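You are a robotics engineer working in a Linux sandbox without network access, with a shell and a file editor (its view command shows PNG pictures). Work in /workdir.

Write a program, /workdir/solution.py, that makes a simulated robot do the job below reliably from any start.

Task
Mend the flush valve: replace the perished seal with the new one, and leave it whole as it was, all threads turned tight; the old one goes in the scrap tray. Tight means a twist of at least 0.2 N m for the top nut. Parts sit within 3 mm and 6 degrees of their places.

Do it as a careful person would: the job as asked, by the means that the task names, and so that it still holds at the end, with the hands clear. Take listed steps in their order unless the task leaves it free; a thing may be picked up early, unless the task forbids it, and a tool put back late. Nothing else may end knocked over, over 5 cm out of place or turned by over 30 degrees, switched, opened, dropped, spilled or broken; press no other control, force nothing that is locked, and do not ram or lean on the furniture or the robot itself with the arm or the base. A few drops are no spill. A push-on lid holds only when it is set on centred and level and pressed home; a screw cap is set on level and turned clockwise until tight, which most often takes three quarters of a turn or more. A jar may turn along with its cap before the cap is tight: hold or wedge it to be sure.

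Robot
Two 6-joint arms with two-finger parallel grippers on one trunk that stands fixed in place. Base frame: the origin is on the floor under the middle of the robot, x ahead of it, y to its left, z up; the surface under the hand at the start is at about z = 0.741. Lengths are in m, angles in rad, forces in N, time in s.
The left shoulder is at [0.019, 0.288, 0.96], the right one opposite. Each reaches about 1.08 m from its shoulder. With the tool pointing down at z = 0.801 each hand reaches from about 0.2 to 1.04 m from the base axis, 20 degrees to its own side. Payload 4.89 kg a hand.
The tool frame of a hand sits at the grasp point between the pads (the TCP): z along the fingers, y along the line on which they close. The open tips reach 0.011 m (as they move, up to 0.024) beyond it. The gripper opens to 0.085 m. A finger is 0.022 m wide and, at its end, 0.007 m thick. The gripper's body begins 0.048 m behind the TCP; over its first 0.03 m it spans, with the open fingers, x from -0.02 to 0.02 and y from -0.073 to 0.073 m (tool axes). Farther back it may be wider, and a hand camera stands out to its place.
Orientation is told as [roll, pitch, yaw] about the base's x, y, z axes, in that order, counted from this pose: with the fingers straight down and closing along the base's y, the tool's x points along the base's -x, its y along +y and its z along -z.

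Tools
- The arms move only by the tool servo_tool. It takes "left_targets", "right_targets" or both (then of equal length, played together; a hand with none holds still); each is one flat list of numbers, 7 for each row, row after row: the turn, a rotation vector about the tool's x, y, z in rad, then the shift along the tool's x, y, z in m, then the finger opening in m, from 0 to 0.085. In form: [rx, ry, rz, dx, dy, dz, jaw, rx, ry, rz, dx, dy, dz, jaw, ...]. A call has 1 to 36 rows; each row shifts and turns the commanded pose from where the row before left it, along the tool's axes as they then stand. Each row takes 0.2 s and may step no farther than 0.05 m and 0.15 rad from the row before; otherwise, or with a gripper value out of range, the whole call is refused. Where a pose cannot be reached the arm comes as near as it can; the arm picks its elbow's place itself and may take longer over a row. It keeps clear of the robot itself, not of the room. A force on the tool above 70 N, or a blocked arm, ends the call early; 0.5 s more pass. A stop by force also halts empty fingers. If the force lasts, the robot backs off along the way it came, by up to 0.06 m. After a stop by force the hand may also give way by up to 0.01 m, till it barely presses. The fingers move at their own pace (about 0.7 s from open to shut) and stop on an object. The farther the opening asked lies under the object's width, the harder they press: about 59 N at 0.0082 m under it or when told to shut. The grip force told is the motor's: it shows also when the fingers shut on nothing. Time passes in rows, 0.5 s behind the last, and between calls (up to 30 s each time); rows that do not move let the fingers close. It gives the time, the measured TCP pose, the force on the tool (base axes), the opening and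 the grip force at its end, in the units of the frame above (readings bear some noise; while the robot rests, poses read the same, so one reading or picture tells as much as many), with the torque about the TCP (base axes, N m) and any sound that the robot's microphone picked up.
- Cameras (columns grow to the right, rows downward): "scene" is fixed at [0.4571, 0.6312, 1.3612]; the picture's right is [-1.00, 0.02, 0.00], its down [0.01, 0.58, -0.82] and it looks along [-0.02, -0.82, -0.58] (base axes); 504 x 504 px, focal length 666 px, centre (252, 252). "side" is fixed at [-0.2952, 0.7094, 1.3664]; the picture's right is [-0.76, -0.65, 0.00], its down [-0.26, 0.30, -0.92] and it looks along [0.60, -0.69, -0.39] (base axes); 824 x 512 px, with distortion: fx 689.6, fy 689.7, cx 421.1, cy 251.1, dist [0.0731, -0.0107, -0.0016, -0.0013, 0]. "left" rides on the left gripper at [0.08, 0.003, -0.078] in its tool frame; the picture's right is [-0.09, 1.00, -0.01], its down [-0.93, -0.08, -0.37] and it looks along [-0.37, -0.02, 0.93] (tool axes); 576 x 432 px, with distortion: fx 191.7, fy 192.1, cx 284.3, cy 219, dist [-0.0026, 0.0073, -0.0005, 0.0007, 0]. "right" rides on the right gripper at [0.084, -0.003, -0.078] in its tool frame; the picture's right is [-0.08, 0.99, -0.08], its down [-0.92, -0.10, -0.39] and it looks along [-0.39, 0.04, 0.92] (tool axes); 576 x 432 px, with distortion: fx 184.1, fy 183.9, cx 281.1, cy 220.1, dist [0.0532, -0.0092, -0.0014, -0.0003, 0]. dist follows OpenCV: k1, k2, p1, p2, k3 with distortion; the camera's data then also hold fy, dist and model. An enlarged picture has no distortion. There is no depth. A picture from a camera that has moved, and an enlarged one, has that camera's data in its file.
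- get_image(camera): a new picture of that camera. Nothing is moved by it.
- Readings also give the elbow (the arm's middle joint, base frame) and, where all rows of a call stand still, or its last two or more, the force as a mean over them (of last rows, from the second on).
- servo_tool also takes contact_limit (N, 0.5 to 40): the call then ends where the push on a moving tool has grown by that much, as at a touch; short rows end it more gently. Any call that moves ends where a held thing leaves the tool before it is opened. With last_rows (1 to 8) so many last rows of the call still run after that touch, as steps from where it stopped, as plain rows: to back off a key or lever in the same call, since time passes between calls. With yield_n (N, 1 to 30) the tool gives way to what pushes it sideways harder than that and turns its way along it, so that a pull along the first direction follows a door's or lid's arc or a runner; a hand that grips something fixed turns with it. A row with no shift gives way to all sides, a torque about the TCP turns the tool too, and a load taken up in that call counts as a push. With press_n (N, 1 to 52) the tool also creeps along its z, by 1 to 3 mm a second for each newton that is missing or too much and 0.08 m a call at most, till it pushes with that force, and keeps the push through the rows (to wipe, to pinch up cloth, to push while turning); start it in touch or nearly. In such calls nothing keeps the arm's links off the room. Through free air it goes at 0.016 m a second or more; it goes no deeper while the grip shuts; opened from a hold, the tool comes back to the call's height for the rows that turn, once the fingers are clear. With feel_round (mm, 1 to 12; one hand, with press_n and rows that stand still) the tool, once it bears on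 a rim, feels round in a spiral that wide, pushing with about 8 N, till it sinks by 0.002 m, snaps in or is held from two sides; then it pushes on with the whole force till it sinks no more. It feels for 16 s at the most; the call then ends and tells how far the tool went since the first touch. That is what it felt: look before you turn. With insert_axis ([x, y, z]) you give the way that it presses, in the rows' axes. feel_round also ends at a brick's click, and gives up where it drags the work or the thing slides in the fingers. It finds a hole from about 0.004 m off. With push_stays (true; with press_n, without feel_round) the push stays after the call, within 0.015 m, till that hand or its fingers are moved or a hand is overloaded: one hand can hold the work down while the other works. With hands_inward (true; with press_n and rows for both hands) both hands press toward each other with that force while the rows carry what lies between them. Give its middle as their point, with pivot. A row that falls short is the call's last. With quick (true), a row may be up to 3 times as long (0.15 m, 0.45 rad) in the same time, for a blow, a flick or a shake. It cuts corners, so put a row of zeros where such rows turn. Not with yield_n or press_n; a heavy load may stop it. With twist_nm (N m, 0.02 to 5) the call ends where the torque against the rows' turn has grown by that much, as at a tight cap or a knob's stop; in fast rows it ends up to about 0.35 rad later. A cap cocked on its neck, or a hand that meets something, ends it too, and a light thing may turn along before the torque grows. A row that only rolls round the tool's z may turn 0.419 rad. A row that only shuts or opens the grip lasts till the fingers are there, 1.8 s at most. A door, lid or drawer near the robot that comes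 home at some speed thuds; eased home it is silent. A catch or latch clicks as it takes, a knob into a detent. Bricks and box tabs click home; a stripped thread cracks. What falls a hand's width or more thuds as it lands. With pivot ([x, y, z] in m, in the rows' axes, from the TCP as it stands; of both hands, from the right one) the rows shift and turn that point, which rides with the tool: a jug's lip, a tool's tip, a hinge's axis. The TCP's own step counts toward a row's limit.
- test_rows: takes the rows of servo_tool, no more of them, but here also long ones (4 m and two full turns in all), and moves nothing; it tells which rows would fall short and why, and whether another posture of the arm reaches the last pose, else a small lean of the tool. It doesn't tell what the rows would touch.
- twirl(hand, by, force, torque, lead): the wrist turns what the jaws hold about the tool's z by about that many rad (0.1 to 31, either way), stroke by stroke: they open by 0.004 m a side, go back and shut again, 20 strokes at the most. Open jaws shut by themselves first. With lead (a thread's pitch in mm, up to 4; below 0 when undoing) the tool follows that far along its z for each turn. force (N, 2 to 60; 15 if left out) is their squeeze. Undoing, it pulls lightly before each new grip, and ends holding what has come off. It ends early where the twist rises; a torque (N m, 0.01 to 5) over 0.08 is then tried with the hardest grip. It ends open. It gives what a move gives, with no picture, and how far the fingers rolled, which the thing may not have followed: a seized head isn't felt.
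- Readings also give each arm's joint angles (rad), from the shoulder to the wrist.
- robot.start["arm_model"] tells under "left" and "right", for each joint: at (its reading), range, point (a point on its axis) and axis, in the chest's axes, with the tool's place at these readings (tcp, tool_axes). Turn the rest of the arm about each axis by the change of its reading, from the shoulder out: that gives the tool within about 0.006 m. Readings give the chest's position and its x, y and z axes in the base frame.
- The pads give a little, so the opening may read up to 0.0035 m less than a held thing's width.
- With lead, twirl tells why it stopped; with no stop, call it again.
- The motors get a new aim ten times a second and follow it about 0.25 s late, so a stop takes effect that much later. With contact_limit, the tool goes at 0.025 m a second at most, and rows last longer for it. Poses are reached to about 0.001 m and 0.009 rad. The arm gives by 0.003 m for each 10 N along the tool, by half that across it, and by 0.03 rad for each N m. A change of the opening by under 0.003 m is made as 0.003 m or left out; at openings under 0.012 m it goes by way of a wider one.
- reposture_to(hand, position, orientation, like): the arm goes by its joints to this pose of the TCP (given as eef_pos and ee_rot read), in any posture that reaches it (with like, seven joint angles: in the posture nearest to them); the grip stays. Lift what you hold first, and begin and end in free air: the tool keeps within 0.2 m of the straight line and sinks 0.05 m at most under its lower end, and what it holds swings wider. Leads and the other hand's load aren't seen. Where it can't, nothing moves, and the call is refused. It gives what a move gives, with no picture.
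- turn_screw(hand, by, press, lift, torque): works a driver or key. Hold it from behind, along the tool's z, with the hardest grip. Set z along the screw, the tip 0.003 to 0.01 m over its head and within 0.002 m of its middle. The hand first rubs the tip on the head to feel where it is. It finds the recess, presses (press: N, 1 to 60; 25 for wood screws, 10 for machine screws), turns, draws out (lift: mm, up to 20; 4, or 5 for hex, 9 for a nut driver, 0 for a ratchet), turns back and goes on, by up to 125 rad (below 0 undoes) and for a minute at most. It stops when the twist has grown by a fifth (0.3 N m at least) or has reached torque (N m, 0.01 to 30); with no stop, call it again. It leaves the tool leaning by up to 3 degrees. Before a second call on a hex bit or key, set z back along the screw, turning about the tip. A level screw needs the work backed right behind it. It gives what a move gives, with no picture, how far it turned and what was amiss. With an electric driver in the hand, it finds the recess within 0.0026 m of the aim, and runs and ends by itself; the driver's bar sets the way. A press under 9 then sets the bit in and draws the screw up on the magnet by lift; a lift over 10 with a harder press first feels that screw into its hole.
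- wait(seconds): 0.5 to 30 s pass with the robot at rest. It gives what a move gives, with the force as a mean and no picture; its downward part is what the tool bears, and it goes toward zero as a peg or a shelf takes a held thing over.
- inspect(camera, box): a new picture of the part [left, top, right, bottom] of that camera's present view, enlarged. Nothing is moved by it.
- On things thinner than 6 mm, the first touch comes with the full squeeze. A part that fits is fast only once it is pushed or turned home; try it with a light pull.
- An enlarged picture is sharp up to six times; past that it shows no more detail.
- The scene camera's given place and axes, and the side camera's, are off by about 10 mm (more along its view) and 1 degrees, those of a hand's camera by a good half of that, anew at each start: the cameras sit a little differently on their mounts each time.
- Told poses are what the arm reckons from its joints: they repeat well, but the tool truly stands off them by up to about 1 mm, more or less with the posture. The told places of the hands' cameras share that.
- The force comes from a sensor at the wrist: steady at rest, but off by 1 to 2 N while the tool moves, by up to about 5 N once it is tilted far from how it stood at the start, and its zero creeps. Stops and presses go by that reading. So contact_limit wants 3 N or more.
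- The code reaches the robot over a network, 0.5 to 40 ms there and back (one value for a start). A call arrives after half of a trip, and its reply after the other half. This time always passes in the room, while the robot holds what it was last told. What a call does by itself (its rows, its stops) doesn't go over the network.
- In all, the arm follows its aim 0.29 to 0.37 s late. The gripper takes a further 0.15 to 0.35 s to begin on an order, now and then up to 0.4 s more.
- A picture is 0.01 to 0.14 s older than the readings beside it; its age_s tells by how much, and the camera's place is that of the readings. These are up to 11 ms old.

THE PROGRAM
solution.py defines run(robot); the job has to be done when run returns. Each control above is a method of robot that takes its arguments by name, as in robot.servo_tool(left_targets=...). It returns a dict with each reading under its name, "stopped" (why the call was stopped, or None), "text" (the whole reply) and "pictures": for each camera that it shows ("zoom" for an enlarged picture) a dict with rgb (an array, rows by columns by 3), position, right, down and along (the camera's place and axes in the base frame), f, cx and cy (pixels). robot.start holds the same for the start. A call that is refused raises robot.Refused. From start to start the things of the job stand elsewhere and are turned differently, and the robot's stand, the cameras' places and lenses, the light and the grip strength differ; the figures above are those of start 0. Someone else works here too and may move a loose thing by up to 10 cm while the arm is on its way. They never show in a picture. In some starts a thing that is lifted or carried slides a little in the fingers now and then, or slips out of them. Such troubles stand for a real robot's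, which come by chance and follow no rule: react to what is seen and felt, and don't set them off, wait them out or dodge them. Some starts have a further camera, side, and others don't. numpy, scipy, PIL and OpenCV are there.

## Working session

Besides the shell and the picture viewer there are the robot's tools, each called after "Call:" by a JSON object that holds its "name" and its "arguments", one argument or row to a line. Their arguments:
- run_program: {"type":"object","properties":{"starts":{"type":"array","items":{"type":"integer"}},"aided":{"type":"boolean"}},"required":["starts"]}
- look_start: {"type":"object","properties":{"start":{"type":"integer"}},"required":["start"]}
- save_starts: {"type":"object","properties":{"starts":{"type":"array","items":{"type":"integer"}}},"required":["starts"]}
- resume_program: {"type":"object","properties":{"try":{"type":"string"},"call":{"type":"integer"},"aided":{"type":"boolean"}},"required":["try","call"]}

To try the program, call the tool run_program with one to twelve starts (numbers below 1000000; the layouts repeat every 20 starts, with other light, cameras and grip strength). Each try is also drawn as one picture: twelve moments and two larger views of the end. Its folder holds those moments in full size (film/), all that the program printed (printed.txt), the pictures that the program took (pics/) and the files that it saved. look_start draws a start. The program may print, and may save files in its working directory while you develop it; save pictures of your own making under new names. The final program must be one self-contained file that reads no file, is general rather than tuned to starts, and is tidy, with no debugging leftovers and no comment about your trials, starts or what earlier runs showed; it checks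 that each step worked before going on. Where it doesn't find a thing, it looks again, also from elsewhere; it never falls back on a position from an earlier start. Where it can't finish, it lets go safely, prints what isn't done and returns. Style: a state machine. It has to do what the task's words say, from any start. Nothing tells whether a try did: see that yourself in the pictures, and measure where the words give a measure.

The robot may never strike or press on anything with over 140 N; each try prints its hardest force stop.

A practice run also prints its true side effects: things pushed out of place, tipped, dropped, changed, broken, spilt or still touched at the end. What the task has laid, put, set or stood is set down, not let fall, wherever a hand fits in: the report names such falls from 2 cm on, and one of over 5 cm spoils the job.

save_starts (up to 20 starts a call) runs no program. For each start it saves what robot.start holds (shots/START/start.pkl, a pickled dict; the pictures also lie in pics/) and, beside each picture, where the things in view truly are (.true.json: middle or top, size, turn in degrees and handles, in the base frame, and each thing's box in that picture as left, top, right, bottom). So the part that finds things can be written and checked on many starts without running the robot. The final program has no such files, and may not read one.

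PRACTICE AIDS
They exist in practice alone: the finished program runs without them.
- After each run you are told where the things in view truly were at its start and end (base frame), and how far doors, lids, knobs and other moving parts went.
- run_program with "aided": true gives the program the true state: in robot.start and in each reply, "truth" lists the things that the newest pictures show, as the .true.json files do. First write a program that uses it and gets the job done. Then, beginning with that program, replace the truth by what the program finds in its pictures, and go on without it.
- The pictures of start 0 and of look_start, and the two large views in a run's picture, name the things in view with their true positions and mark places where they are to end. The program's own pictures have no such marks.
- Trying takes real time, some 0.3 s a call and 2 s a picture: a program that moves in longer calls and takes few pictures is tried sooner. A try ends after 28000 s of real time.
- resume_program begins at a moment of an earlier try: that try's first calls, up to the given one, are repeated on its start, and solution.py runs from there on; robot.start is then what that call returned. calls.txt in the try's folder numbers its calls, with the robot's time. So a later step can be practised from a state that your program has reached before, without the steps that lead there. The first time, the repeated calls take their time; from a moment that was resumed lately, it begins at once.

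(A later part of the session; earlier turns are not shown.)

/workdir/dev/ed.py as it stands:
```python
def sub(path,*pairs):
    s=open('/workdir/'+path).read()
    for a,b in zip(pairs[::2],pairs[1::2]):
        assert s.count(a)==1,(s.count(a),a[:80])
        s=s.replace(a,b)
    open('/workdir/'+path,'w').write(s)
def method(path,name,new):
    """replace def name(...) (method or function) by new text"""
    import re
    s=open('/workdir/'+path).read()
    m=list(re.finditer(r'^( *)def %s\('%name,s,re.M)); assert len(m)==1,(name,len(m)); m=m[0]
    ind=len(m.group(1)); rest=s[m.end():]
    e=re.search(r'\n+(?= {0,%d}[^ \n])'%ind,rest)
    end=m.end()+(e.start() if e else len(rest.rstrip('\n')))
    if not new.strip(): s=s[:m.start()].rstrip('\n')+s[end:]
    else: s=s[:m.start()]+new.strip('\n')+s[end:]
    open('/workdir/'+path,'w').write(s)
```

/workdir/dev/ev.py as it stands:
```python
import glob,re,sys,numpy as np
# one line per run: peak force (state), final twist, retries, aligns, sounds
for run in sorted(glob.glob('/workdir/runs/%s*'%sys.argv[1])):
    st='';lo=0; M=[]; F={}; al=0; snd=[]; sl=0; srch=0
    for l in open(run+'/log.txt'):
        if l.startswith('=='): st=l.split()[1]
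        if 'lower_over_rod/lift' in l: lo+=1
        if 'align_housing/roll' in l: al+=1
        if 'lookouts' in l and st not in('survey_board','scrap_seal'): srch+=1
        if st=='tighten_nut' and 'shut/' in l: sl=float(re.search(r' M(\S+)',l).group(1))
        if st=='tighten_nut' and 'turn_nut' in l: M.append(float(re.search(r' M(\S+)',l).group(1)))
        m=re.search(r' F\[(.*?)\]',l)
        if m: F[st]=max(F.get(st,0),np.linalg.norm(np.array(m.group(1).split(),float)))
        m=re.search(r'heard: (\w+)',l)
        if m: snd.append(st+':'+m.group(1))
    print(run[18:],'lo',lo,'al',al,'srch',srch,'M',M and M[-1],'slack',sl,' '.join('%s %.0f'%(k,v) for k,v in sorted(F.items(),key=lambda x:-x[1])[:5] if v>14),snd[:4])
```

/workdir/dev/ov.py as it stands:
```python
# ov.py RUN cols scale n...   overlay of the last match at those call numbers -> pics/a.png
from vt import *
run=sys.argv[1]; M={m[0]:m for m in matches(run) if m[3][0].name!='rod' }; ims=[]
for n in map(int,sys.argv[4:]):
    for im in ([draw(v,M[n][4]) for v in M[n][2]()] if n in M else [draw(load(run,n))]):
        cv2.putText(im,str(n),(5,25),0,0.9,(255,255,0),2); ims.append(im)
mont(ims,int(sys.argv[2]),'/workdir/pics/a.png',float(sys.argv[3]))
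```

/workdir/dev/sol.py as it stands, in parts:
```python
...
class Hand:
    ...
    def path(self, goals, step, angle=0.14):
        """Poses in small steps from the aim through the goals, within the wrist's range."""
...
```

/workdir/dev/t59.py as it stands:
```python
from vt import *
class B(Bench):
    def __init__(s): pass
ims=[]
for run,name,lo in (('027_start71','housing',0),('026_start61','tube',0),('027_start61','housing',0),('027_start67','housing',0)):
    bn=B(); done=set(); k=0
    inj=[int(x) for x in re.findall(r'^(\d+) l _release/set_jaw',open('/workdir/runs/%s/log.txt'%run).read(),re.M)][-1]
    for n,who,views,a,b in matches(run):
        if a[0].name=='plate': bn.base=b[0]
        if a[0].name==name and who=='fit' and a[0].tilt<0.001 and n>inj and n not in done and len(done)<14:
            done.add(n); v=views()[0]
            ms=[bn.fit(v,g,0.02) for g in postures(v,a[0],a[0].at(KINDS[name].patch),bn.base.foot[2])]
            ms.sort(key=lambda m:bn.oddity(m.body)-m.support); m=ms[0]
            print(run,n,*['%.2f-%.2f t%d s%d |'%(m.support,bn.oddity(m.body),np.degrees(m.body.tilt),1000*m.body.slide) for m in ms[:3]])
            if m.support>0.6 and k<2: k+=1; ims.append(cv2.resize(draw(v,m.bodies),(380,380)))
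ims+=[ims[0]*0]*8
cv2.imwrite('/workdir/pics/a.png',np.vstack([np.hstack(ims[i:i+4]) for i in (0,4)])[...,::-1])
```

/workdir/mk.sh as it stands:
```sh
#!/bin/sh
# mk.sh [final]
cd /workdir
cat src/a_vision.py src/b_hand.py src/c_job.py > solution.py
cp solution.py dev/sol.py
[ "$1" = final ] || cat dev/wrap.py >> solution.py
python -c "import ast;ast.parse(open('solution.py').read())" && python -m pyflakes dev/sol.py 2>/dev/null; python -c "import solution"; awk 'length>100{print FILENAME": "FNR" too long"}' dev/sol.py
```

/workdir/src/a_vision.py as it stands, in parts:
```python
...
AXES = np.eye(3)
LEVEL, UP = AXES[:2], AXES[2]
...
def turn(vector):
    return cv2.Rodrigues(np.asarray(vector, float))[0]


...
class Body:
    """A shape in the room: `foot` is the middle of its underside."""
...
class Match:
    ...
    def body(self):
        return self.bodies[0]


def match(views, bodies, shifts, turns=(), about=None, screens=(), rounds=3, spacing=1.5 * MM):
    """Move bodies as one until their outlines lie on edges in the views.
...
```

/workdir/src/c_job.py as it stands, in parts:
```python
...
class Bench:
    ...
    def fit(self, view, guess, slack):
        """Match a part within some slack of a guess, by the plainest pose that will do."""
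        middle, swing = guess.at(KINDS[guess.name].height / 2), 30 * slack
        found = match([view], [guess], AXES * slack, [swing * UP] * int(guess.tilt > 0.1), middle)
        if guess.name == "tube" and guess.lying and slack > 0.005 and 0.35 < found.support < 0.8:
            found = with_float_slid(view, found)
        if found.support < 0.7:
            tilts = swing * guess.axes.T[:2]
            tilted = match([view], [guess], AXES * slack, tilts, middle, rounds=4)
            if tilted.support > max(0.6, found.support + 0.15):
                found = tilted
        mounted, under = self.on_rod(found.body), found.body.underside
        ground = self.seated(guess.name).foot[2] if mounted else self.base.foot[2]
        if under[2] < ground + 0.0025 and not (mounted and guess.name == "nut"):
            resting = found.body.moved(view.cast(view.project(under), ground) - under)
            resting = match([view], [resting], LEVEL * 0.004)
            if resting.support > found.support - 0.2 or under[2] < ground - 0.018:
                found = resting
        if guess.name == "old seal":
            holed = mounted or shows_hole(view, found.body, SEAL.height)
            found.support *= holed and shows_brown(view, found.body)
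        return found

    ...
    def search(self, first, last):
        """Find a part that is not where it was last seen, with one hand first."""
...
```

View /workdir/pics/a.png

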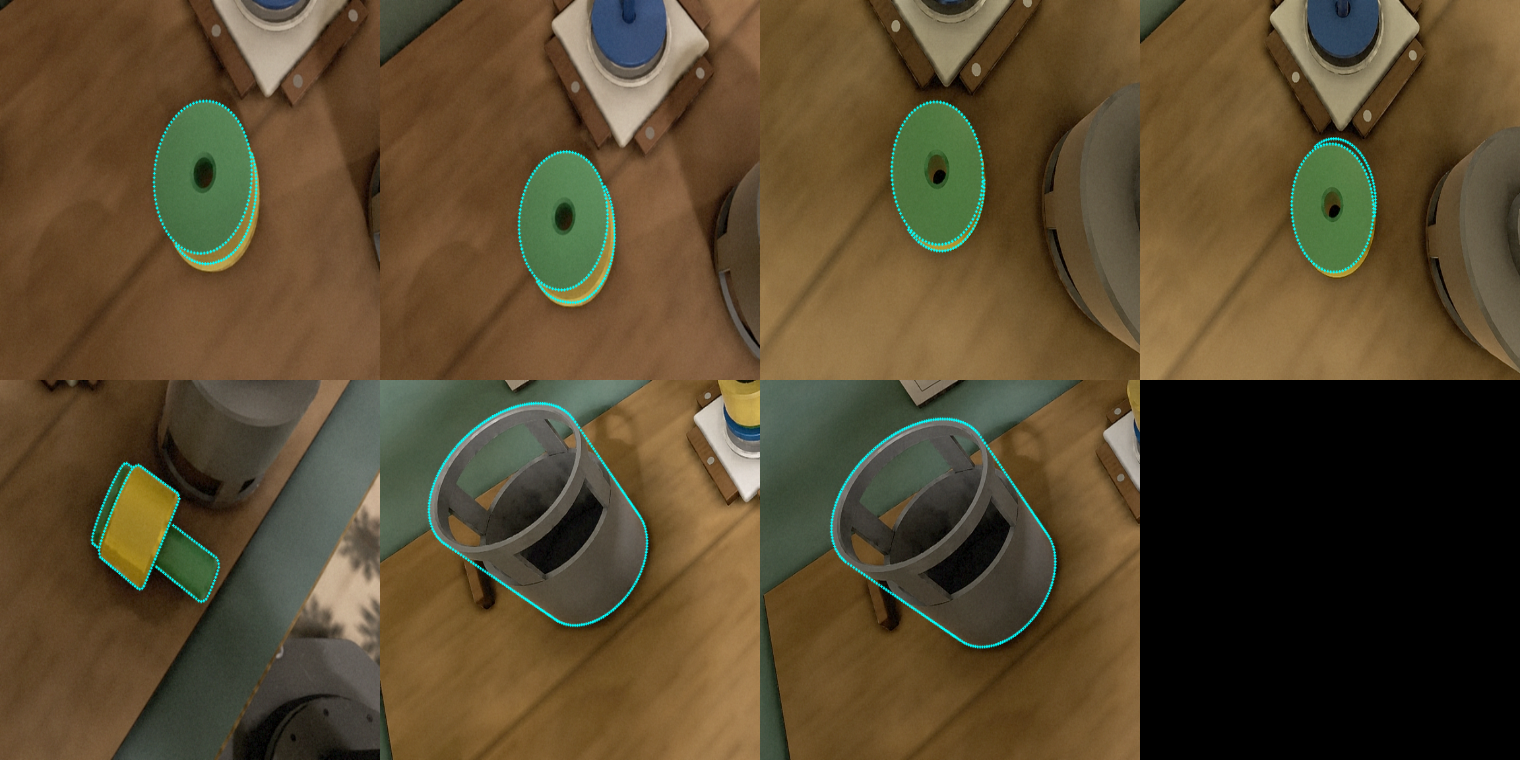

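```bash
cd /workdir/dev; python - <<'EOF'
s=open('t59.py').read()
s=s.replace("    bn=B(); done=set(); k=0\n","""    bn=B(); done=set(); k=0
    m=re.search(r'calib \\[(.*?)\\] scale (\\S+) yaw (\\S+) \\[(.*?)\\]',open('/workdir/runs/%s/log.txt'%run).read())
    bn.base=Body('plate',np.array(m.group(1).split(),float)/1000,turn(np.radians(float(m.group(3)))*UP),float(m.group(2)))
""")
open('t59.py','w').write(s)
EOF
timeout 570 python t59.py | awk '$3+0>0.5'
```

```text
027_start71 152 0.61-0.05 t139 s0 | 0.42-0.05 t139 s0 | 0.36-0.05 t139 s0 |
027_start71 153 0.66-0.05 t142 s0 | 0.61-0.05 t139 s0 | 0.52-0.05 t139 s0 |
027_start71 154 0.71-0.05 t142 s0 | 0.51-0.05 t139 s0 | 0.47-0.05 t139 s0 |
027_start71 155 0.57-0.05 t139 s0 | 0.53-0.05 t139 s0 | 0.37-0.05 t139 s0 |
027_start71 159 0.57-0.05 t139 s0 | 0.51-0.05 t139 s0 | 0.41-0.05 t139 s0 |
027_start71 160 0.55-0.05 t139 s0 | 0.46-0.05 t139 s0 | 0.42-0.05 t139 s0 |
027_start71 161 0.58-0.05 t139 s0 | 0.45-0.05 t139 s0 | 0.45-0.05 t139 s0 |
027_start71 166 0.64-0.05 t143 s0 | 0.62-0.05 t139 s0 | 0.45-0.05 t139 s0 |
027_start71 167 0.55-0.05 t139 s0 | 0.51-0.05 t139 s0 | 0.46-0.05 t139 s0 |
027_start71 168 0.55-0.05 t139 s0 | 0.43-0.05 t139 s0 | 0.43-0.05 t139 s0 |
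027_start71 169 0.65-0.05 t146 s0 | 0.53-0.05 t139 s0 | 0.52-0.05 t139 s0 |
027_start71 173 0.78-0.05 t139 s0 | 0.43-0.05 t139 s0 | 0.36-0.00 t0 s0 |
027_start71 174 0.73-0.05 t137 s0 | 0.46-0.05 t139 s0 | 0.33-0.00 t0 s0 |
027_start61 153 0.58-0.05 t90 s0 | 0.56-0.05 t139 s0 | 0.53-0.05 t139 s0 |
027_start61 154 0.54-0.05 t90 s0 | 0.54-0.05 t139 s0 | 0.43-0.05 t90 s0 |
027_start61 158 0.51-0.05 t90 s0 | 0.44-0.05 t90 s0 | 0.44-0.05 t139 s0 |
027_start61 161 0.52-0.05 t90 s0 | 0.47-0.05 t139 s0 | 0.45-0.05 t139 s0 |
027_start61 168 0.63-0.05 t132 s0 | 0.63-0.05 t90 s0 | 0.61-0.05 t139 s0 |
027_start67 158 0.55-0.05 t90 s0 | 0.51-0.05 t89 s0 | 0.42-0.05 t139 s0 |
```

```bash
cd /workdir; cat > /tmp/e.py <<'EOF'
import sys; sys.path.insert(0,'/workdir/dev')
from ed import *
sub('src/c_job.py',
'''        if found.support < 0.7:
            tilts = swing * guess.axes.T[:2]
            tilted = match([view], [guess], AXES * slack, tilts, middle, rounds=4)
''','''        if abs(np.sin(2 * guess.tilt)) > 0.5 and found.support > 0.4:
            found = match([view], found.bodies, AXES * 0.005, 0.15 * found.body.axes.T[:2], middle)
        if found.support < 0.7:
            tilts = swing * guess.axes.T[:2]
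            tilted = match([view], [guess], AXES * slack, tilts, middle, rounds=4)
''')
EOF
python /tmp/e.py; ./mk.sh; cd dev; timeout 570 python t59.py | awk '$3+0>0.55'; python ov.py 026_start61 3 0.7 195 196 197 202 203 204
```

```text
027_start71 153 0.59-0.05 t140 s0 | 0.58-0.05 t146 s0 | 0.53-0.05 t137 s0 |
027_start71 154 0.71-0.05 t142 s0 | 0.43-0.05 t140 s0 | 0.37-0.00 t0 s0 |
027_start71 155 0.61-0.05 t140 s0 | 0.57-0.05 t143 s0 | 0.37-0.05 t139 s0 |
027_start71 159 0.57-0.05 t139 s0 | 0.44-0.05 t132 s0 | 0.41-0.05 t139 s0 |
027_start71 160 0.56-0.05 t140 s0 | 0.46-0.05 t139 s0 | 0.42-0.05 t139 s0 |
027_start71 166 0.75-0.05 t142 s0 | 0.60-0.05 t135 s0 | 0.48-0.05 t138 s0 |
027_start71 168 0.78-0.05 t143 s0 | 0.76-0.05 t142 s0 | 0.43-0.05 t139 s0 |
027_start71 169 0.97-0.05 t144 s0 | 0.52-0.05 t142 s0 | 0.50-0.05 t138 s0 |
027_start71 173 0.76-0.05 t137 s0 | 0.43-0.05 t139 s0 | 0.36-0.00 t0 s0 |
027_start71 174 0.68-0.05 t138 s0 | 0.46-0.05 t139 s0 | 0.33-0.00 t0 s0 |
027_start61 153 0.66-0.05 t133 s0 | 0.62-0.05 t133 s0 | 0.61-0.05 t131 s0 |
027_start61 168 0.68-0.05 t135 s0 | 0.63-0.05 t90 s0 | 0.58-0.05 t142 s0 |
```

View /workdir/pics/a.png

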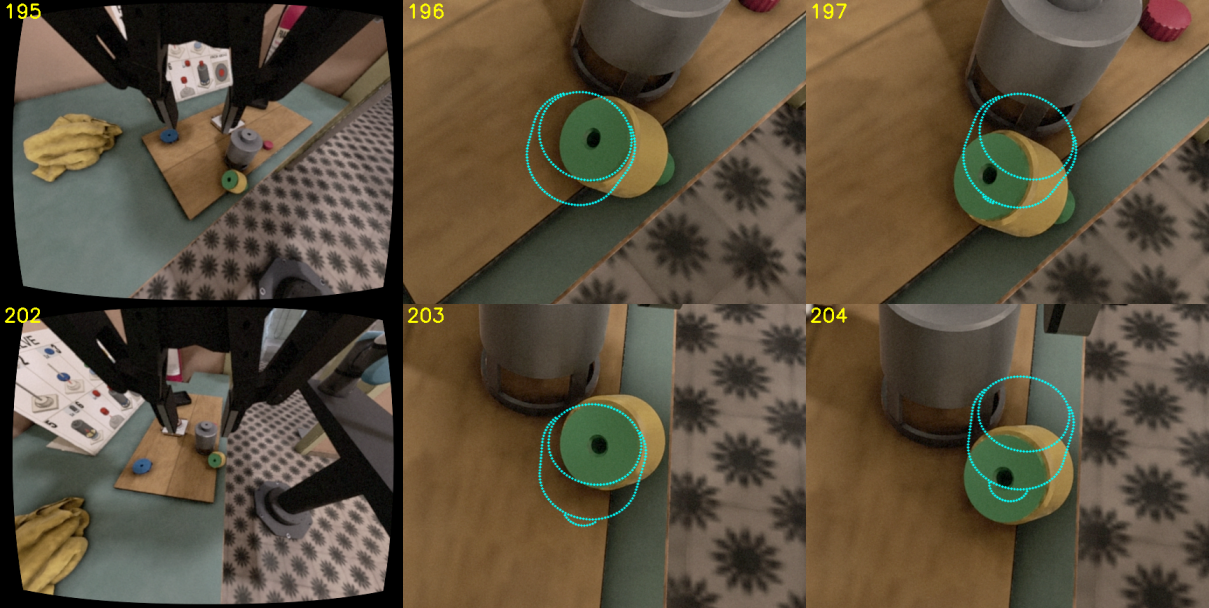

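```bash
cd /workdir; ./mk.sh; cp -r src old/src_028; grep -c INJECTED solution.py
```

```text
0
```

Call:
{"name": "run_program", "arguments": {
  "starts": [1012,1218,1421,1630,1815,2017,2205,2408,2609,2813,3003,3200]
}}

```text
start 1012: the program ran to its end; ended at 567 s after 381 calls; force stops 0; side effects: none; picture: runs/028_start1012/film.png
truly, at the start (base frame, m): new seal middle [0.914, 0.219, 0.759], turned 81.0 degrees; lift tube middle [0.849, 0.028, 0.802], turned -98.0 degrees; valve float middle [0.849, 0.028, 0.788], turned -98.0 degrees; valve housing middle [0.849, 0.028, 0.803], turned -98.0 degrees; top nut middle [0.849, 0.028, 0.864], turned -11.0 degrees; perished seal middle [0.849, 0.028, 0.768], turned -98.0 degrees; scrap top [0.841, -0.172, 0.748], turned 110.0 degrees; scrap tray middle [0.841, -0.172, 0.756], turned 110.0 degrees
truly, at the end (base frame, m): new seal middle [0.849, 0.027, 0.768], turned 57.0 degrees; lift tube middle [0.849, 0.027, 0.802], turned -98.0 degrees; valve float middle [0.849, 0.027, 0.788], turned -100.0 degrees; valve housing middle [0.849, 0.028, 0.803], turned -98.0 degrees; top nut middle [0.849, 0.028, 0.863], turned -92.0 degrees; perished seal middle [0.84, -0.169, 0.751], turned -129.0 degrees; scrap top [0.842, -0.171, 0.748], turned 110.0 degrees; scrap tray middle [0.842, -0.171, 0.756], turned 110.0 degrees; yellow t-shirt middle [1.092, 0.431, 0.76], its own corners (two of the hem, then the upper outer ends) [[1.033, 0.458, 0.734], [1.048, 0.367, 0.734], [1.074, 0.336, 0.733], [1.061, 0.518, 0.733]], the middle of its top edge [1.188, 0.396, 0.734], 20% lying open; flush valve base middle [0.849, 0.028, 0.804], turned -99.0 degrees; valve board middle [0.812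, 0.033, 0.744], turned -98.0 degrees; fire extinguisher middle [0.949, -0.544, 0.902], turned 172.0 degrees
The valve is mended and the old seal is in the scrap tray.

start 1218: the program ran to its end; ended at 626 s after 419 calls; force stops 0; side effects: none; picture: runs/028_start1218/film.png
truly, at the start (base frame, m): new seal middle [0.527, 0.326, 0.774], turned -88.0 degrees; lift tube middle [0.501, 0.132, 0.818], turned -86.0 degrees; valve float middle [0.501, 0.132, 0.804], turned -86.0 degrees; valve housing middle [0.501, 0.132, 0.818], turned -86.0 degrees; top nut middle [0.501, 0.132, 0.88], turned 45.0 degrees; perished seal middle [0.501, 0.132, 0.783], turned -86.0 degrees; scrap top [0.547, -0.066, 0.763], turned -28.0 degrees; scrap tray middle [0.547, -0.066, 0.772], turned -28.0 degrees; flush valve base middle [0.501, 0.132, 0.819], turned -86.0 degrees; valve board middle [0.464, 0.129, 0.759], turned -86.0 degrees; valve leaflet middle [0.802, 0.137, 0.88], turned -96.0 degrees; yellow t-shirt middle [0.654, 0.577, 0.775], its own corners (two of the hem, then the upper outer ends) [[0.59, 0.591, 0.749], [0.624, 0.506, 0.749], [0.656, 0.481, 0.749], [0.604, 0.656, 0.749]], the middle of its top edge [0.755, 0.563, 0.749], 20% lying open; fire extinguisher middle [0.72, -0.408, 0.915], turned -176.0 degrees
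truly, at the end (base frame, m): new seal middle [0.501, 0.132, 0.783], turned -88.0 degrees; lift tube middle [0.501, 0.131, 0.818], turned -84.0 degrees; valve float middle [0.501, 0.13, 0.804], turned -83.0 degrees; valve housing middle [0.501, 0.132, 0.818], turned -86.0 degrees; top nut middle [0.501, 0.132, 0.878], turned -101.0 degrees; perished seal middle [0.543, -0.07, 0.766], turned -120.0 degrees; scrap top [0.547, -0.066, 0.763], turned -28.0 degrees; scrap tray middle [0.547, -0.066, 0.772], turned -28.0 degrees; yellow t-shirt middle [0.654, 0.577, 0.775], its own corners (two of the hem, then the upper outer ends) [[0.59, 0.591, 0.749], [0.624, 0.506, 0.749], [0.656, 0.481, 0.749], [0.604, 0.656, 0.749]], the middle of its top edge [0.755, 0.563, 0.749], 20% lying open; flush valve base middle [0.501, 0.132, 0.819], turned -87.0 degrees; valve board middle [0.464, 0.129, 0.759], turned -86.0 degrees; fire extinguisher middle [0.72, -0.408, 0.915], turned -176.0 degrees
Setback while trying to start the nut on its thread: the nut did not take the thread
Setback while trying to start the nut on its thread: the nut did not take the thread
The valve is mended and the old seal is in the scrap tray.

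start 1421: the program ran to its end; ended at 637 s after 425 calls; force stops 0; side effects: none; picture: runs/028_start1421/film.png
truly, at the start (base frame, m): new seal middle [0.866, 0.204, 0.769], turned -85.0 degrees; lift tube middle [0.824, -0.005, 0.815], turned -89.0 degrees; valve float middle [0.824, -0.005, 0.8], turned -89.0 degrees; valve housing middle [0.824, -0.005, 0.816], turned -89.0 degrees; top nut middle [0.824, -0.005, 0.878], turned -89.0 degrees; perished seal middle [0.824, -0.005, 0.779], turned -89.0 degrees; scrap top [0.865, -0.2, 0.758], turned 33.0 degrees; scrap tray middle [0.865, -0.2, 0.766], turned 33.0 degrees; valve board middle [0.786, -0.006, 0.754], turned -89.0 degrees; flush valve base middle [0.824, -0.005, 0.817], turned -89.0 degrees
truly, at the end (base frame, m): new seal middle [0.825, -0.005, 0.779], turned -108.0 degrees; lift tube middle [0.825, -0.006, 0.815], turned -92.0 degrees; valve float middle [0.825, -0.006, 0.8], turned -91.0 degrees; valve housing middle [0.824, -0.005, 0.816], turned -88.0 degrees; top nut middle [0.825, -0.005, 0.878], turned 38.0 degrees; perished seal middle [0.861, -0.205, 0.761], turned -124.0 degrees; scrap top [0.866, -0.2, 0.758], turned 32.0 degrees; scrap tray middle [0.866, -0.2, 0.766], turned 32.0 degrees; yellow t-shirt middle [0.995, 0.433, 0.77], its own corners (two of the hem, then the upper outer ends) [[0.932, 0.45, 0.744], [0.962, 0.363, 0.744], [0.993, 0.337, 0.743], [0.949, 0.514, 0.743]], the middle of its top edge [1.095, 0.415, 0.744], 20% lying open; flush valve base middle [0.825, -0.005, 0.817], turned -89.0 degrees; valve board middle [0.786, -0.006, 0.754], turned -89.0 degrees; fire extinguisher middle [1.018, -0.558, 0.907], turned -179.0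 degrees
The valve is mended and the old seal is in the scrap tray.

start 1630: the program ran to its end; ended at 624 s after 436 calls; force stops 0; side effects: none; picture: runs/028_start1630/film.png
truly, at the start (base frame, m): new seal middle [0.687, 0.181, 0.761], turned -55.0 degrees; lift tube middle [0.749, -0.007, 0.805], turned -60.0 degrees; valve float middle [0.749, -0.007, 0.791], turned -60.0 degrees; valve housing middle [0.749, -0.007, 0.806], turned -60.0 degrees; top nut middle [0.749, -0.007, 0.868], turned 71.0 degrees; perished seal middle [0.749, -0.007, 0.77], turned -60.0 degrees; scrap top [0.863, -0.171, 0.751], turned 124.0 degrees; valve board middle [0.717, -0.026, 0.746], turned -60.0 degrees; flush valve base middle [0.749, -0.007, 0.807], turned -60.0 degrees
truly, at the end (base frame, m): new seal middle [0.749, -0.007, 0.77], turned -79.0 degrees; lift tube middle [0.749, -0.007, 0.805], turned -59.0 degrees; valve float middle [0.749, -0.006, 0.791], turned -59.0 degrees; valve housing middle [0.749, -0.007, 0.806], turned -59.0 degrees; top nut middle [0.749, -0.006, 0.866], turned -2.0 degrees; perished seal middle [0.865, -0.168, 0.754], turned -92.0 degrees; scrap top [0.863, -0.171, 0.751], turned 124.0 degrees; scrap tray middle [0.863, -0.171, 0.76], turned 124.0 degrees; yellow t-shirt middle [0.687, 0.46, 0.763], its own corners (two of the hem, then the upper outer ends) [[0.624, 0.444, 0.736], [0.693, 0.383, 0.736], [0.732, 0.375, 0.736], [0.608, 0.509, 0.736]], the middle of its top edge [0.784, 0.493, 0.736], 20% lying open; flush valve base middle [0.749, -0.006, 0.807], turned -61.0 degrees; valve board middle [0.717, -0.026, 0.746], turned -60.0 degrees; fire extinguisher middle [1.187, -0.395, 0.9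], turned -150.0 degrees
The valve is mended and the old seal is in the scrap tray.

start 1815: the program ran to its end; ended at 603 s after 424 calls; force stops 0; side effects: none; picture: runs/028_start1815/film.png
truly, at the start (base frame, m): new seal middle [0.543, 0.194, 0.772], turned 101.0 degrees; lift tube middle [0.488, -0.012, 0.818], turned -92.0 degrees; valve float middle [0.488, -0.012, 0.803], turned -92.0 degrees; valve housing middle [0.488, -0.012, 0.819], turned -92.0 degrees; top nut middle [0.488, -0.012, 0.884], turned 105.0 degrees; perished seal middle [0.488, -0.012, 0.782], turned -92.0 degrees; scrap top [0.525, -0.233, 0.761], turned -14.0 degrees; yellow t-shirt middle [0.687, 0.415, 0.772], its own corners (two of the hem, then the upper outer ends) [[0.624, 0.435, 0.746], [0.649, 0.347, 0.746], [0.679, 0.318, 0.745], [0.646, 0.498, 0.745]], the middle of its top edge [0.785, 0.39, 0.746], 20% lying open; scrap tray middle [0.525, -0.233, 0.769], turned -14.0 degrees; valve leaflet middle [0.766, 0.006, 0.877], turned -100.0 degrees; flush valve base middle [0.488, -0.012, 0.82], turned -92.0 degrees; valve board middle [0.449, -0.01, 0.757], turned -92.0 degrees
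truly, at the end (base frame, m): new seal middle [0.488, -0.012, 0.782], turned 92.0 degrees; lift tube middle [0.488, -0.013, 0.818], turned -79.0 degrees; valve float middle [0.488, -0.013, 0.804], turned -85.0 degrees; valve housing middle [0.488, -0.012, 0.819], turned -94.0 degrees; top nut middle [0.488, -0.012, 0.882], turned -48.0 degrees; perished seal middle [0.524, -0.234, 0.764], turned -132.0 degrees; scrap top [0.525, -0.233, 0.761], turned -14.0 degrees; scrap tray middle [0.525, -0.233, 0.769], turned -14.0 degrees; yellow t-shirt middle [0.687, 0.415, 0.772], its own corners (two of the hem, then the upper outer ends) [[0.624, 0.435, 0.746], [0.649, 0.347, 0.746], [0.679, 0.318, 0.745], [0.646, 0.498, 0.745]], the middle of its top edge [0.785, 0.39, 0.746], 20% lying open; flush valve base middle [0.488, -0.012, 0.82], turned -93.0 degrees; valve board middle [0.449, -0.01, 0.757], turned -92.0 degrees; fire extinguisher middle [0.645, -0.574, 0.91], turned 178.0 degrees
Setback while trying to start the new seal on the rod: the left hand was stopped: stopped in row 6 (left hand): the held thing left the tool; the commanded pose is now the measured one
The valve is mended and the old seal is in the scrap tray.

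start 2017: the program ran to its end; ended at 551 s after 400 calls; force stops 0; side effects: none; picture: runs/028_start2017/film.png
truly, at the start (base frame, m): new seal middle [0.53, 0.182, 0.769], turned -71.0 degrees; lift tube middle [0.476, -0.022, 0.814], turned -92.0 degrees; valve float middle [0.476, -0.022, 0.8], turned -92.0 degrees; valve housing middle [0.476, -0.022, 0.815], turned -92.0 degrees; top nut middle [0.476, -0.022, 0.877], turned 43.0 degrees; perished seal middle [0.476, -0.022, 0.778], turned -92.0 degrees; scrap top [0.492, -0.219, 0.758], turned 135.0 degrees; yellow t-shirt middle [0.672, 0.406, 0.77], its own corners (two of the hem, then the upper outer ends) [[0.61, 0.426, 0.743], [0.636, 0.338, 0.743], [0.665, 0.31, 0.743], [0.631, 0.489, 0.743]], the middle of its top edge [0.771, 0.382, 0.743], 20% lying open; scrap tray middle [0.492, -0.219, 0.767], turned 135.0 degrees
truly, at the end (base frame, m): new seal middle [0.477, -0.022, 0.778], turned -69.0 degrees; lift tube middle [0.477, -0.022, 0.814], turned -92.0 degrees; valve float middle [0.477, -0.022, 0.8], turned -91.0 degrees; valve housing middle [0.477, -0.021, 0.815], turned -93.0 degrees; top nut middle [0.477, -0.022, 0.877], turned 2.0 degrees; perished seal middle [0.492, -0.219, 0.761], turned -126.0 degrees; scrap top [0.493, -0.219, 0.758], turned 135.0 degrees; scrap tray middle [0.493, -0.219, 0.767], turned 135.0 degrees; yellow t-shirt middle [0.672, 0.406, 0.77], its own corners (two of the hem, then the upper outer ends) [[0.61, 0.426, 0.743], [0.636, 0.338, 0.743], [0.665, 0.31, 0.743], [0.631, 0.489, 0.743]], the middle of its top edge [0.771, 0.382, 0.743], 20% lying open; flush valve base middle [0.477, -0.022, 0.816], turned -93.0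 degrees; valve board middle [0.438, -0.021, 0.754], turned -92.0 degrees; fire extinguisher middle [0.638, -0.582, 0.909], turned 178.0 degrees
The valve is mended and the old seal is in the scrap tray.

start 2205: the program ran to its end; ended at 569 s after 403 calls; force stops 0; side effects: none; picture: runs/028_start2205/film.png
truly, at the start (base frame, m): new seal middle [0.537, 0.101, 0.758], turned -72.0 degrees; valve float middle [0.466, -0.089, 0.788], turned -97.0 degrees; valve housing middle [0.466, -0.089, 0.803], turned -97.0 degrees; top nut middle [0.466, -0.089, 0.862], turned -97.0 degrees; perished seal middle [0.466, -0.089, 0.767], turned -97.0 degrees; scrap top [0.454, -0.3, 0.748], turned 163.0 degrees; valve leaflet middle [0.728, -0.032, 0.865], turned -99.0 degrees; yellow t-shirt middle [0.702, 0.319, 0.76], its own corners (two of the hem, then the upper outer ends) [[0.642, 0.345, 0.734], [0.659, 0.254, 0.734], [0.686, 0.224, 0.733], [0.669, 0.406, 0.733]], the middle of its top edge [0.798, 0.286, 0.734], 20% lying open; flush valve base middle [0.466, -0.089, 0.804], turned -97.0 degrees; scrap tray middle [0.454, -0.3, 0.757], turned 163.0 degrees; valve board middle [0.43, -0.084, 0.744], turned -97.0 degrees
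truly, at the end (base frame, m): new seal middle [0.467, -0.089, 0.768], turned -74.0 degrees; lift tube middle [0.467, -0.089, 0.802], turned -97.0 degrees; valve float middle [0.468, -0.089, 0.789], turned -97.0 degrees; valve housing middle [0.467, -0.089, 0.803], turned -99.0 degrees; top nut middle [0.467, -0.089, 0.862], turned 130.0 degrees; perished seal middle [0.456, -0.301, 0.751], turned -86.0 degrees; scrap top [0.454, -0.301, 0.748], turned 163.0 degrees; scrap tray middle [0.454, -0.301, 0.757], turned 163.0 degrees; yellow t-shirt middle [0.702, 0.319, 0.76], its own corners (two of the hem, then the upper outer ends) [[0.642, 0.345, 0.734], [0.659, 0.254, 0.734], [0.686, 0.224, 0.733], [0.669, 0.406, 0.733]], the middle of its top edge [0.798, 0.286, 0.734], 20% lying open; flush valve base middle [0.467, -0.089, 0.804], turned -98.0 degrees; valve board middle [0.43, -0.084, 0.744], turned -97.0 degrees; fire extinguisher middle [0.577, -0.665, 0.897], turned 173.0 degrees
The valve is mended and the old seal is in the scrap tray.

start 2408: the program ran to its end; ended at 611 s after 489 calls; force stops 0; side effects: none; picture: runs/028_start2408/film.png
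truly, at the start (base frame, m): new seal middle [0.477, 0.111, 0.771], turned -99.0 degrees; lift tube middle [0.425, -0.084, 0.814], turned -92.0 degrees; valve housing middle [0.425, -0.084, 0.815], turned -92.0 degrees; top nut middle [0.425, -0.084, 0.874], turned -92.0 degrees; perished seal middle [0.425, -0.084, 0.78], turned -92.0 degrees; scrap top [0.455, -0.283, 0.761], turned 2.0 degrees; fire extinguisher middle [0.586, -0.646, 0.911], turned 178.0 degrees; yellow t-shirt middle [0.625, 0.342, 0.772], its own corners (two of the hem, then the upper outer ends) [[0.563, 0.363, 0.746], [0.588, 0.274, 0.746], [0.618, 0.246, 0.746], [0.585, 0.426, 0.746]], the middle of its top edge [0.724, 0.318, 0.746], 20% lying open; valve leaflet middle [0.738, -0.217, 0.877], turned -102.0 degrees; scrap tray middle [0.455, -0.283, 0.769], turned 2.0 degrees; flush valve base middle [0.425, -0.084, 0.816], turned -92.0 degrees; valve board middle [0.388, -0.083, 0.756], turned -92.0 degrees
truly, at the end (base frame, m): new seal middle [0.425, -0.085, 0.78], turned -19.0 degrees; lift tube middle [0.424, -0.085, 0.814], turned -92.0 degrees; valve float middle [0.425, -0.085, 0.8], turned -95.0 degrees; valve housing middle [0.377, 0.081, 0.808], turned -169.0 degrees; top nut middle [0.31, -0.201, 0.765], turned -19.0 degrees; perished seal middle [0.454, -0.283, 0.764], turned -90.0 degrees; scrap top [0.456, -0.283, 0.761], turned 2.0 degrees; scrap tray middle [0.456, -0.283, 0.769], turned 2.0 degrees; fire extinguisher middle [0.586, -0.646, 0.911], turned 178.0 degrees; valve leaflet middle [0.738, -0.217, 0.877], turned -102.0 degrees; yellow t-shirt middle [0.625, 0.342, 0.772], its own corners (two of the hem, then the upper outer ends) [[0.563, 0.363,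 0.746], [0.588, 0.274, 0.746], [0.618, 0.246, 0.746], [0.585, 0.426, 0.746]], the middle of its top edge [0.724, 0.318, 0.746], 20% lying open; flush valve base middle [0.425, -0.085, 0.816], turned -92.0 degrees; valve board middle [0.388, -0.083, 0.756], turned -92.0 degrees
Setback while trying to start the new seal on the rod: the left hand was stopped: stopped in row 19 (left hand): the held thing left the tool; the commanded pose is now the measured one
Setback while trying to put back the housing: the housing did not come down on its spot
Setback while trying to put back the housing: the housing did not come down on its spot
Setback while trying to put back the housing: the housing did not come down on its spot
Setback while trying to put back the housing: the housing did not come down on its spot
Setback while trying to put back the housing: the housing did not come down on its spot
Setback while trying to put back the housing: the housing did not come down on its spot
Setback while trying to put back the housing: the housing did not come down on its spot
Setback while trying to put back the housing: the housing did not come down on its spot
Setback while trying to put back the housing: the housing did not come down on its spot
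Not done: put back the housing; start the nut on its thread; turn the housing as it was; tighten the nut; inspect the work

start 2609: the program ran to its end; ended at 668 s after 431 calls; force stops 0; side effects: none; picture: runs/028_start2609/film.png
truly, at the start (base frame, m): new seal middle [0.6, 0.073, 0.771], turned 82.0 degrees; lift tube middle [0.522, -0.121, 0.818], turned -99.0 degrees; valve float middle [0.522, -0.121, 0.803], turned -99.0 degrees; valve housing middle [0.522, -0.121, 0.819], turned -99.0 degrees; top nut middle [0.522, -0.121, 0.882], turned -99.0 degrees; perished seal middle [0.522, -0.121, 0.781], turned -99.0 degrees; scrap top [0.509, -0.349, 0.76], turned 1.0 degrees; valve leaflet middle [0.758, -0.263, 0.876], turned -105.0 degrees; scrap tray middle [0.509, -0.349, 0.769], turned 1.0 degrees; fire extinguisher middle [0.607, -0.698, 0.909], turned 171.0 degrees; flush valve base middle [0.522, -0.121, 0.82], turned -99.0 degrees; valve board middle [0.483, -0.114, 0.756], turned -99.0 degrees
truly, at the end (base frame, m): new seal middle [0.522, -0.121, 0.781], turned 90.0 degrees; lift tube middle [0.522, -0.122, 0.818], turned -93.0 degrees; valve float middle [0.523, -0.122, 0.803], turned -98.0 degrees; valve housing middle [0.522, -0.122, 0.819], turned -104.0 degrees; top nut middle [0.522, -0.121, 0.882], turned 18.0 degrees; perished seal middle [0.51, -0.348, 0.763], turned -125.0 degrees; scrap top [0.509, -0.349, 0.76], turned 1.0 degrees; scrap tray middle [0.509, -0.349, 0.769], turned 1.0 degrees; yellow t-shirt middle [0.771, 0.278, 0.771], its own corners (two of the hem, then the upper outer ends) [[0.712, 0.306, 0.745], [0.726, 0.215, 0.745], [0.751, 0.183, 0.744], [0.741, 0.366, 0.744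]], the middle of its top edge [0.866, 0.241, 0.745], 20% lying open; flush valve base middle [0.522, -0.121, 0.82], turned -101.0 degrees; valve board middle [0.483, -0.114, 0.756], turned -99.0 degrees; fire extinguisher middle [0.607, -0.698, 0.909], turned 171.0 degrees
The valve is mended and the old seal is in the scrap tray.

start 2813: the program ran to its end; ended at 585 s after 408 calls; force stops 0; side effects: none; picture: runs/028_start2813/film.png
truly, at the start (base frame, m): new seal middle [0.696, 0.2, 0.76], turned 85.0 degrees; lift tube middle [0.708, -0.006, 0.806], turned -75.0 degrees; valve float middle [0.708, -0.006, 0.791], turned -75.0 degrees; valve housing middle [0.708, -0.006, 0.807], turned -75.0 degrees; top nut middle [0.708, -0.006, 0.87], turned 59.0 degrees; perished seal middle [0.708, -0.006, 0.77], turned -75.0 degrees; scrap top [0.767, -0.198, 0.75], turned -144.0 degrees; scrap tray middle [0.767, -0.198, 0.759], turned -144.0 degrees; flush valve base middle [0.708, -0.006, 0.808], turned -75.0 degrees; valve board middle [0.671, -0.015, 0.745], turned -75.0 degrees
truly, at the end (base frame, m): new seal middle [0.708, -0.006, 0.77], turned 72.0 degrees; lift tube middle [0.709, -0.006, 0.806], turned -78.0 degrees; valve float middle [0.709, -0.005, 0.791], turned -62.0 degrees; valve housing middle [0.708, -0.005, 0.806], turned -78.0 degrees; top nut middle [0.708, -0.006, 0.868], turned 10.0 degrees; perished seal middle [0.769, -0.196, 0.753], turned -115.0 degrees; scrap top [0.767, -0.198, 0.75], turned -144.0 degrees; scrap tray middle [0.767, -0.198, 0.759], turned -144.0 degrees; yellow t-shirt middle [0.774, 0.46, 0.761], its own corners (two of the hem, then the upper outer ends) [[0.708, 0.462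, 0.735], [0.758, 0.385, 0.735], [0.794, 0.366, 0.734], [0.71, 0.529, 0.734]], the middle of its top edge [0.875, 0.465, 0.735], 20% lying open; flush valve base middle [0.708, -0.006, 0.808], turned -76.0 degrees; valve board middle [0.671, -0.016, 0.745], turned -75.0 degrees; fire extinguisher middle [1.024, -0.499, 0.898], turned -165.0 degrees
The valve is mended and the old seal is in the scrap tray.

start 3003: the program ran to its end; ended at 568 s after 405 calls; force stops 0; side effects: none; picture: runs/028_start3003/film.png
truly, at the start (base frame, m): new seal middle [0.567, 0.261, 0.772], turned -93.0 degrees; lift tube middle [0.511, 0.058, 0.818], turned -93.0 degrees; valve float middle [0.511, 0.058, 0.804], turned -93.0 degrees; valve housing middle [0.511, 0.058, 0.819], turned -93.0 degrees; top nut middle [0.511, 0.058, 0.884], turned 138.0 degrees; perished seal middle [0.511, 0.058, 0.782], turned -93.0 degrees; scrap top [0.524, -0.154, 0.761], turned 88.0 degrees; scrap tray middle [0.524, -0.154, 0.769], turned 88.0 degrees; valve leaflet middle [0.749, 0.045, 0.876], turned -90.0 degrees; flush valve base middle [0.511, 0.058, 0.82], turned -93.0 degrees; valve board middle [0.471, 0.06, 0.756], turned -93.0 degrees; yellow t-shirt middle [0.712, 0.483, 0.772], its own corners (two of the hem, then the upper outer ends) [[0.65, 0.504, 0.745], [0.675, 0.415, 0.745], [0.704, 0.386, 0.745], [0.672, 0.567, 0.745]], the middle of its top edge [0.811, 0.457, 0.746], 20% lying open
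truly, at the end (base frame, m): new seal middle [0.512, 0.058, 0.782], turned -94.0 degrees; lift tube middle [0.512, 0.058, 0.818], turned -91.0 degrees; valve float middle [0.512, 0.058, 0.804], turned -91.0 degrees; valve housing middle [0.511, 0.058, 0.819], turned -94.0 degrees; top nut middle [0.511, 0.058, 0.883], turned -172.0 degrees; perished seal middle [0.526, -0.154, 0.764], turned -126.0 degrees; scrap top [0.524, -0.154, 0.761], turned 88.0 degrees; scrap tray middle [0.524, -0.154, 0.769], turned 88.0 degrees; yellow t-shirt middle [0.712, 0.483, 0.772], its own corners (two of the hem, then the upper outer ends) [[0.65, 0.504, 0.745], [0.675, 0.415, 0.745], [0.704, 0.386, 0.745], [0.672, 0.567, 0.745]], the middle of its top edge [0.811, 0.457, 0.746], 20% lying open; flush valve base middle [0.511, 0.058, 0.82], turned -94.0 degrees; valve board middle [0.471, 0.06, 0.756], turned -93.0 degrees; fire extinguisher middle [0.663, -0.503, 0.912], turned 177.0 degrees
The valve is mended and the old seal is in the scrap tray.

start 3200: the program ran to its end; ended at 566 s after 395 calls; force stops 0; side effects: none; picture: runs/028_start3200/film.png
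truly, at the start (base frame, m): new seal middle [0.483, 0.136, 0.767], turned -55.0 degrees; valve float middle [0.443, -0.064, 0.797], turned -89.0 degrees; valve housing middle [0.443, -0.064, 0.812], turned -89.0 degrees; top nut middle [0.443, -0.064, 0.873], turned 70.0 degrees; perished seal middle [0.443, -0.064, 0.776], turned -89.0 degrees; scrap top [0.452, -0.252, 0.757], turned -71.0 degrees; fire extinguisher middle [0.631, -0.616, 0.908], turned -179.0 degrees; flush valve base middle [0.443, -0.064, 0.813], turned -89.0 degrees; valve leaflet middle [0.777, -0.138, 0.874], turned -72.0 degrees; scrap tray middle [0.452, -0.252, 0.766], turned -71.0 degrees; valve board middle [0.405, -0.065, 0.753], turned -89.0 degrees; yellow t-shirt middle [0.62, 0.372, 0.769], its own corners (two of the hem, then the upper outer ends) [[0.557, 0.389, 0.743], [0.587, 0.302, 0.743], [0.618, 0.276, 0.742], [0.575, 0.454, 0.742]], the middle of its top edge [0.72, 0.352, 0.743], 20% lying open
truly, at the end (base frame, m): new seal middle [0.443, -0.064, 0.776], turned -53.0 degrees; lift tube middle [0.443, -0.065, 0.811], turned -89.0 degrees; valve housing middle [0.442, -0.064, 0.812], turned -89.0 degrees; top nut middle [0.443, -0.064, 0.872], turned -94.0 degrees; perished seal middle [0.453, -0.252, 0.76], turned -97.0 degrees; scrap top [0.451, -0.251, 0.757], turned -71.0 degrees; scrap tray middle [0.451, -0.251, 0.766], turned -71.0 degrees; yellow t-shirt middle [0.62, 0.372, 0.769], its own corners (two of the hem, then the upper outer ends) [[0.557, 0.389, 0.743], [0.587, 0.302, 0.743], [0.618, 0.276, 0.742], [0.575, 0.454, 0.742]], the middle of its top edge [0.72, 0.352, 0.743], 20% lying open; flush valve base middle [0.443, -0.064, 0.813], turned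 -90.0 degrees; valve board middle [0.406, -0.065, 0.753], turned -89.0 degrees; fire extinguisher middle [0.631, -0.616, 0.908], turned -179.0 degrees
The valve is mended and the old seal is in the scrap tray.
```

```bash
cd /workdir; ls; ls runs | tail -15; python dev/ev.py 028 2>&1 | cut -c1-260 | head -60
```

```text
dev
inj.sh
lg.py
mk.sh
mont.py
old
pics
runs
shots
show.py
solution.py
src
start0
tr.py
027_start71
027_start73
027_start74
028_start1012
028_start1218
028_start1421
028_start1630
028_start1815
028_start2017
028_start2205
028_start2408
028_start2609
028_start2813
028_start3003
028_start3200
start1012 lo 0 al 0 srch 0 M 0.39 slack 0.02 pull_seal 25 []
start1218 lo 0 al 0 srch 0 M 0.41 slack 0.0 pull_seal 28 seat_seal 15 start_seal 15 []
start1421 lo 0 al 0 srch 0 M 0.36 slack -0.02 pull_seal 25 []
start1630 lo 2 al 0 srch 4 M 0.42 slack 0.0 pull_seal 23 []
start1815 lo 0 al 0 srch 1 M 0.37 slack -0.01 pull_seal 26 []
start2017 lo 0 al 1 srch 0 M 0.34 slack -0.01 pull_seal 24 seat_seal 16 start_seal 16 []
start2205 lo 1 al 0 srch 0 M 0.39 slack 0.02 seat_seal 35 start_seal 34 pull_seal 30 []
start2408 lo 0 al 0 srch 2 M [] slack 0 pull_seal 23 start_seal 20 seat_seal 19 ['start_seal:thud']
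start2609 lo 0 al 0 srch 0 M 0.42 slack 0.0 pull_seal 23 start_seal 19 seat_seal 19 []
start2813 lo 1 al 0 srch 0 M 0.37 slack 0.0 pull_seal 25 seat_seal 15 start_seal 15 []
start3003 lo 1 al 0 srch 0 M 0.39 slack -0.03 pull_seal 27 []
start3200 lo 0 al 0 srch 0 M 0.39 slack 0.01 pull_seal 25 []
```

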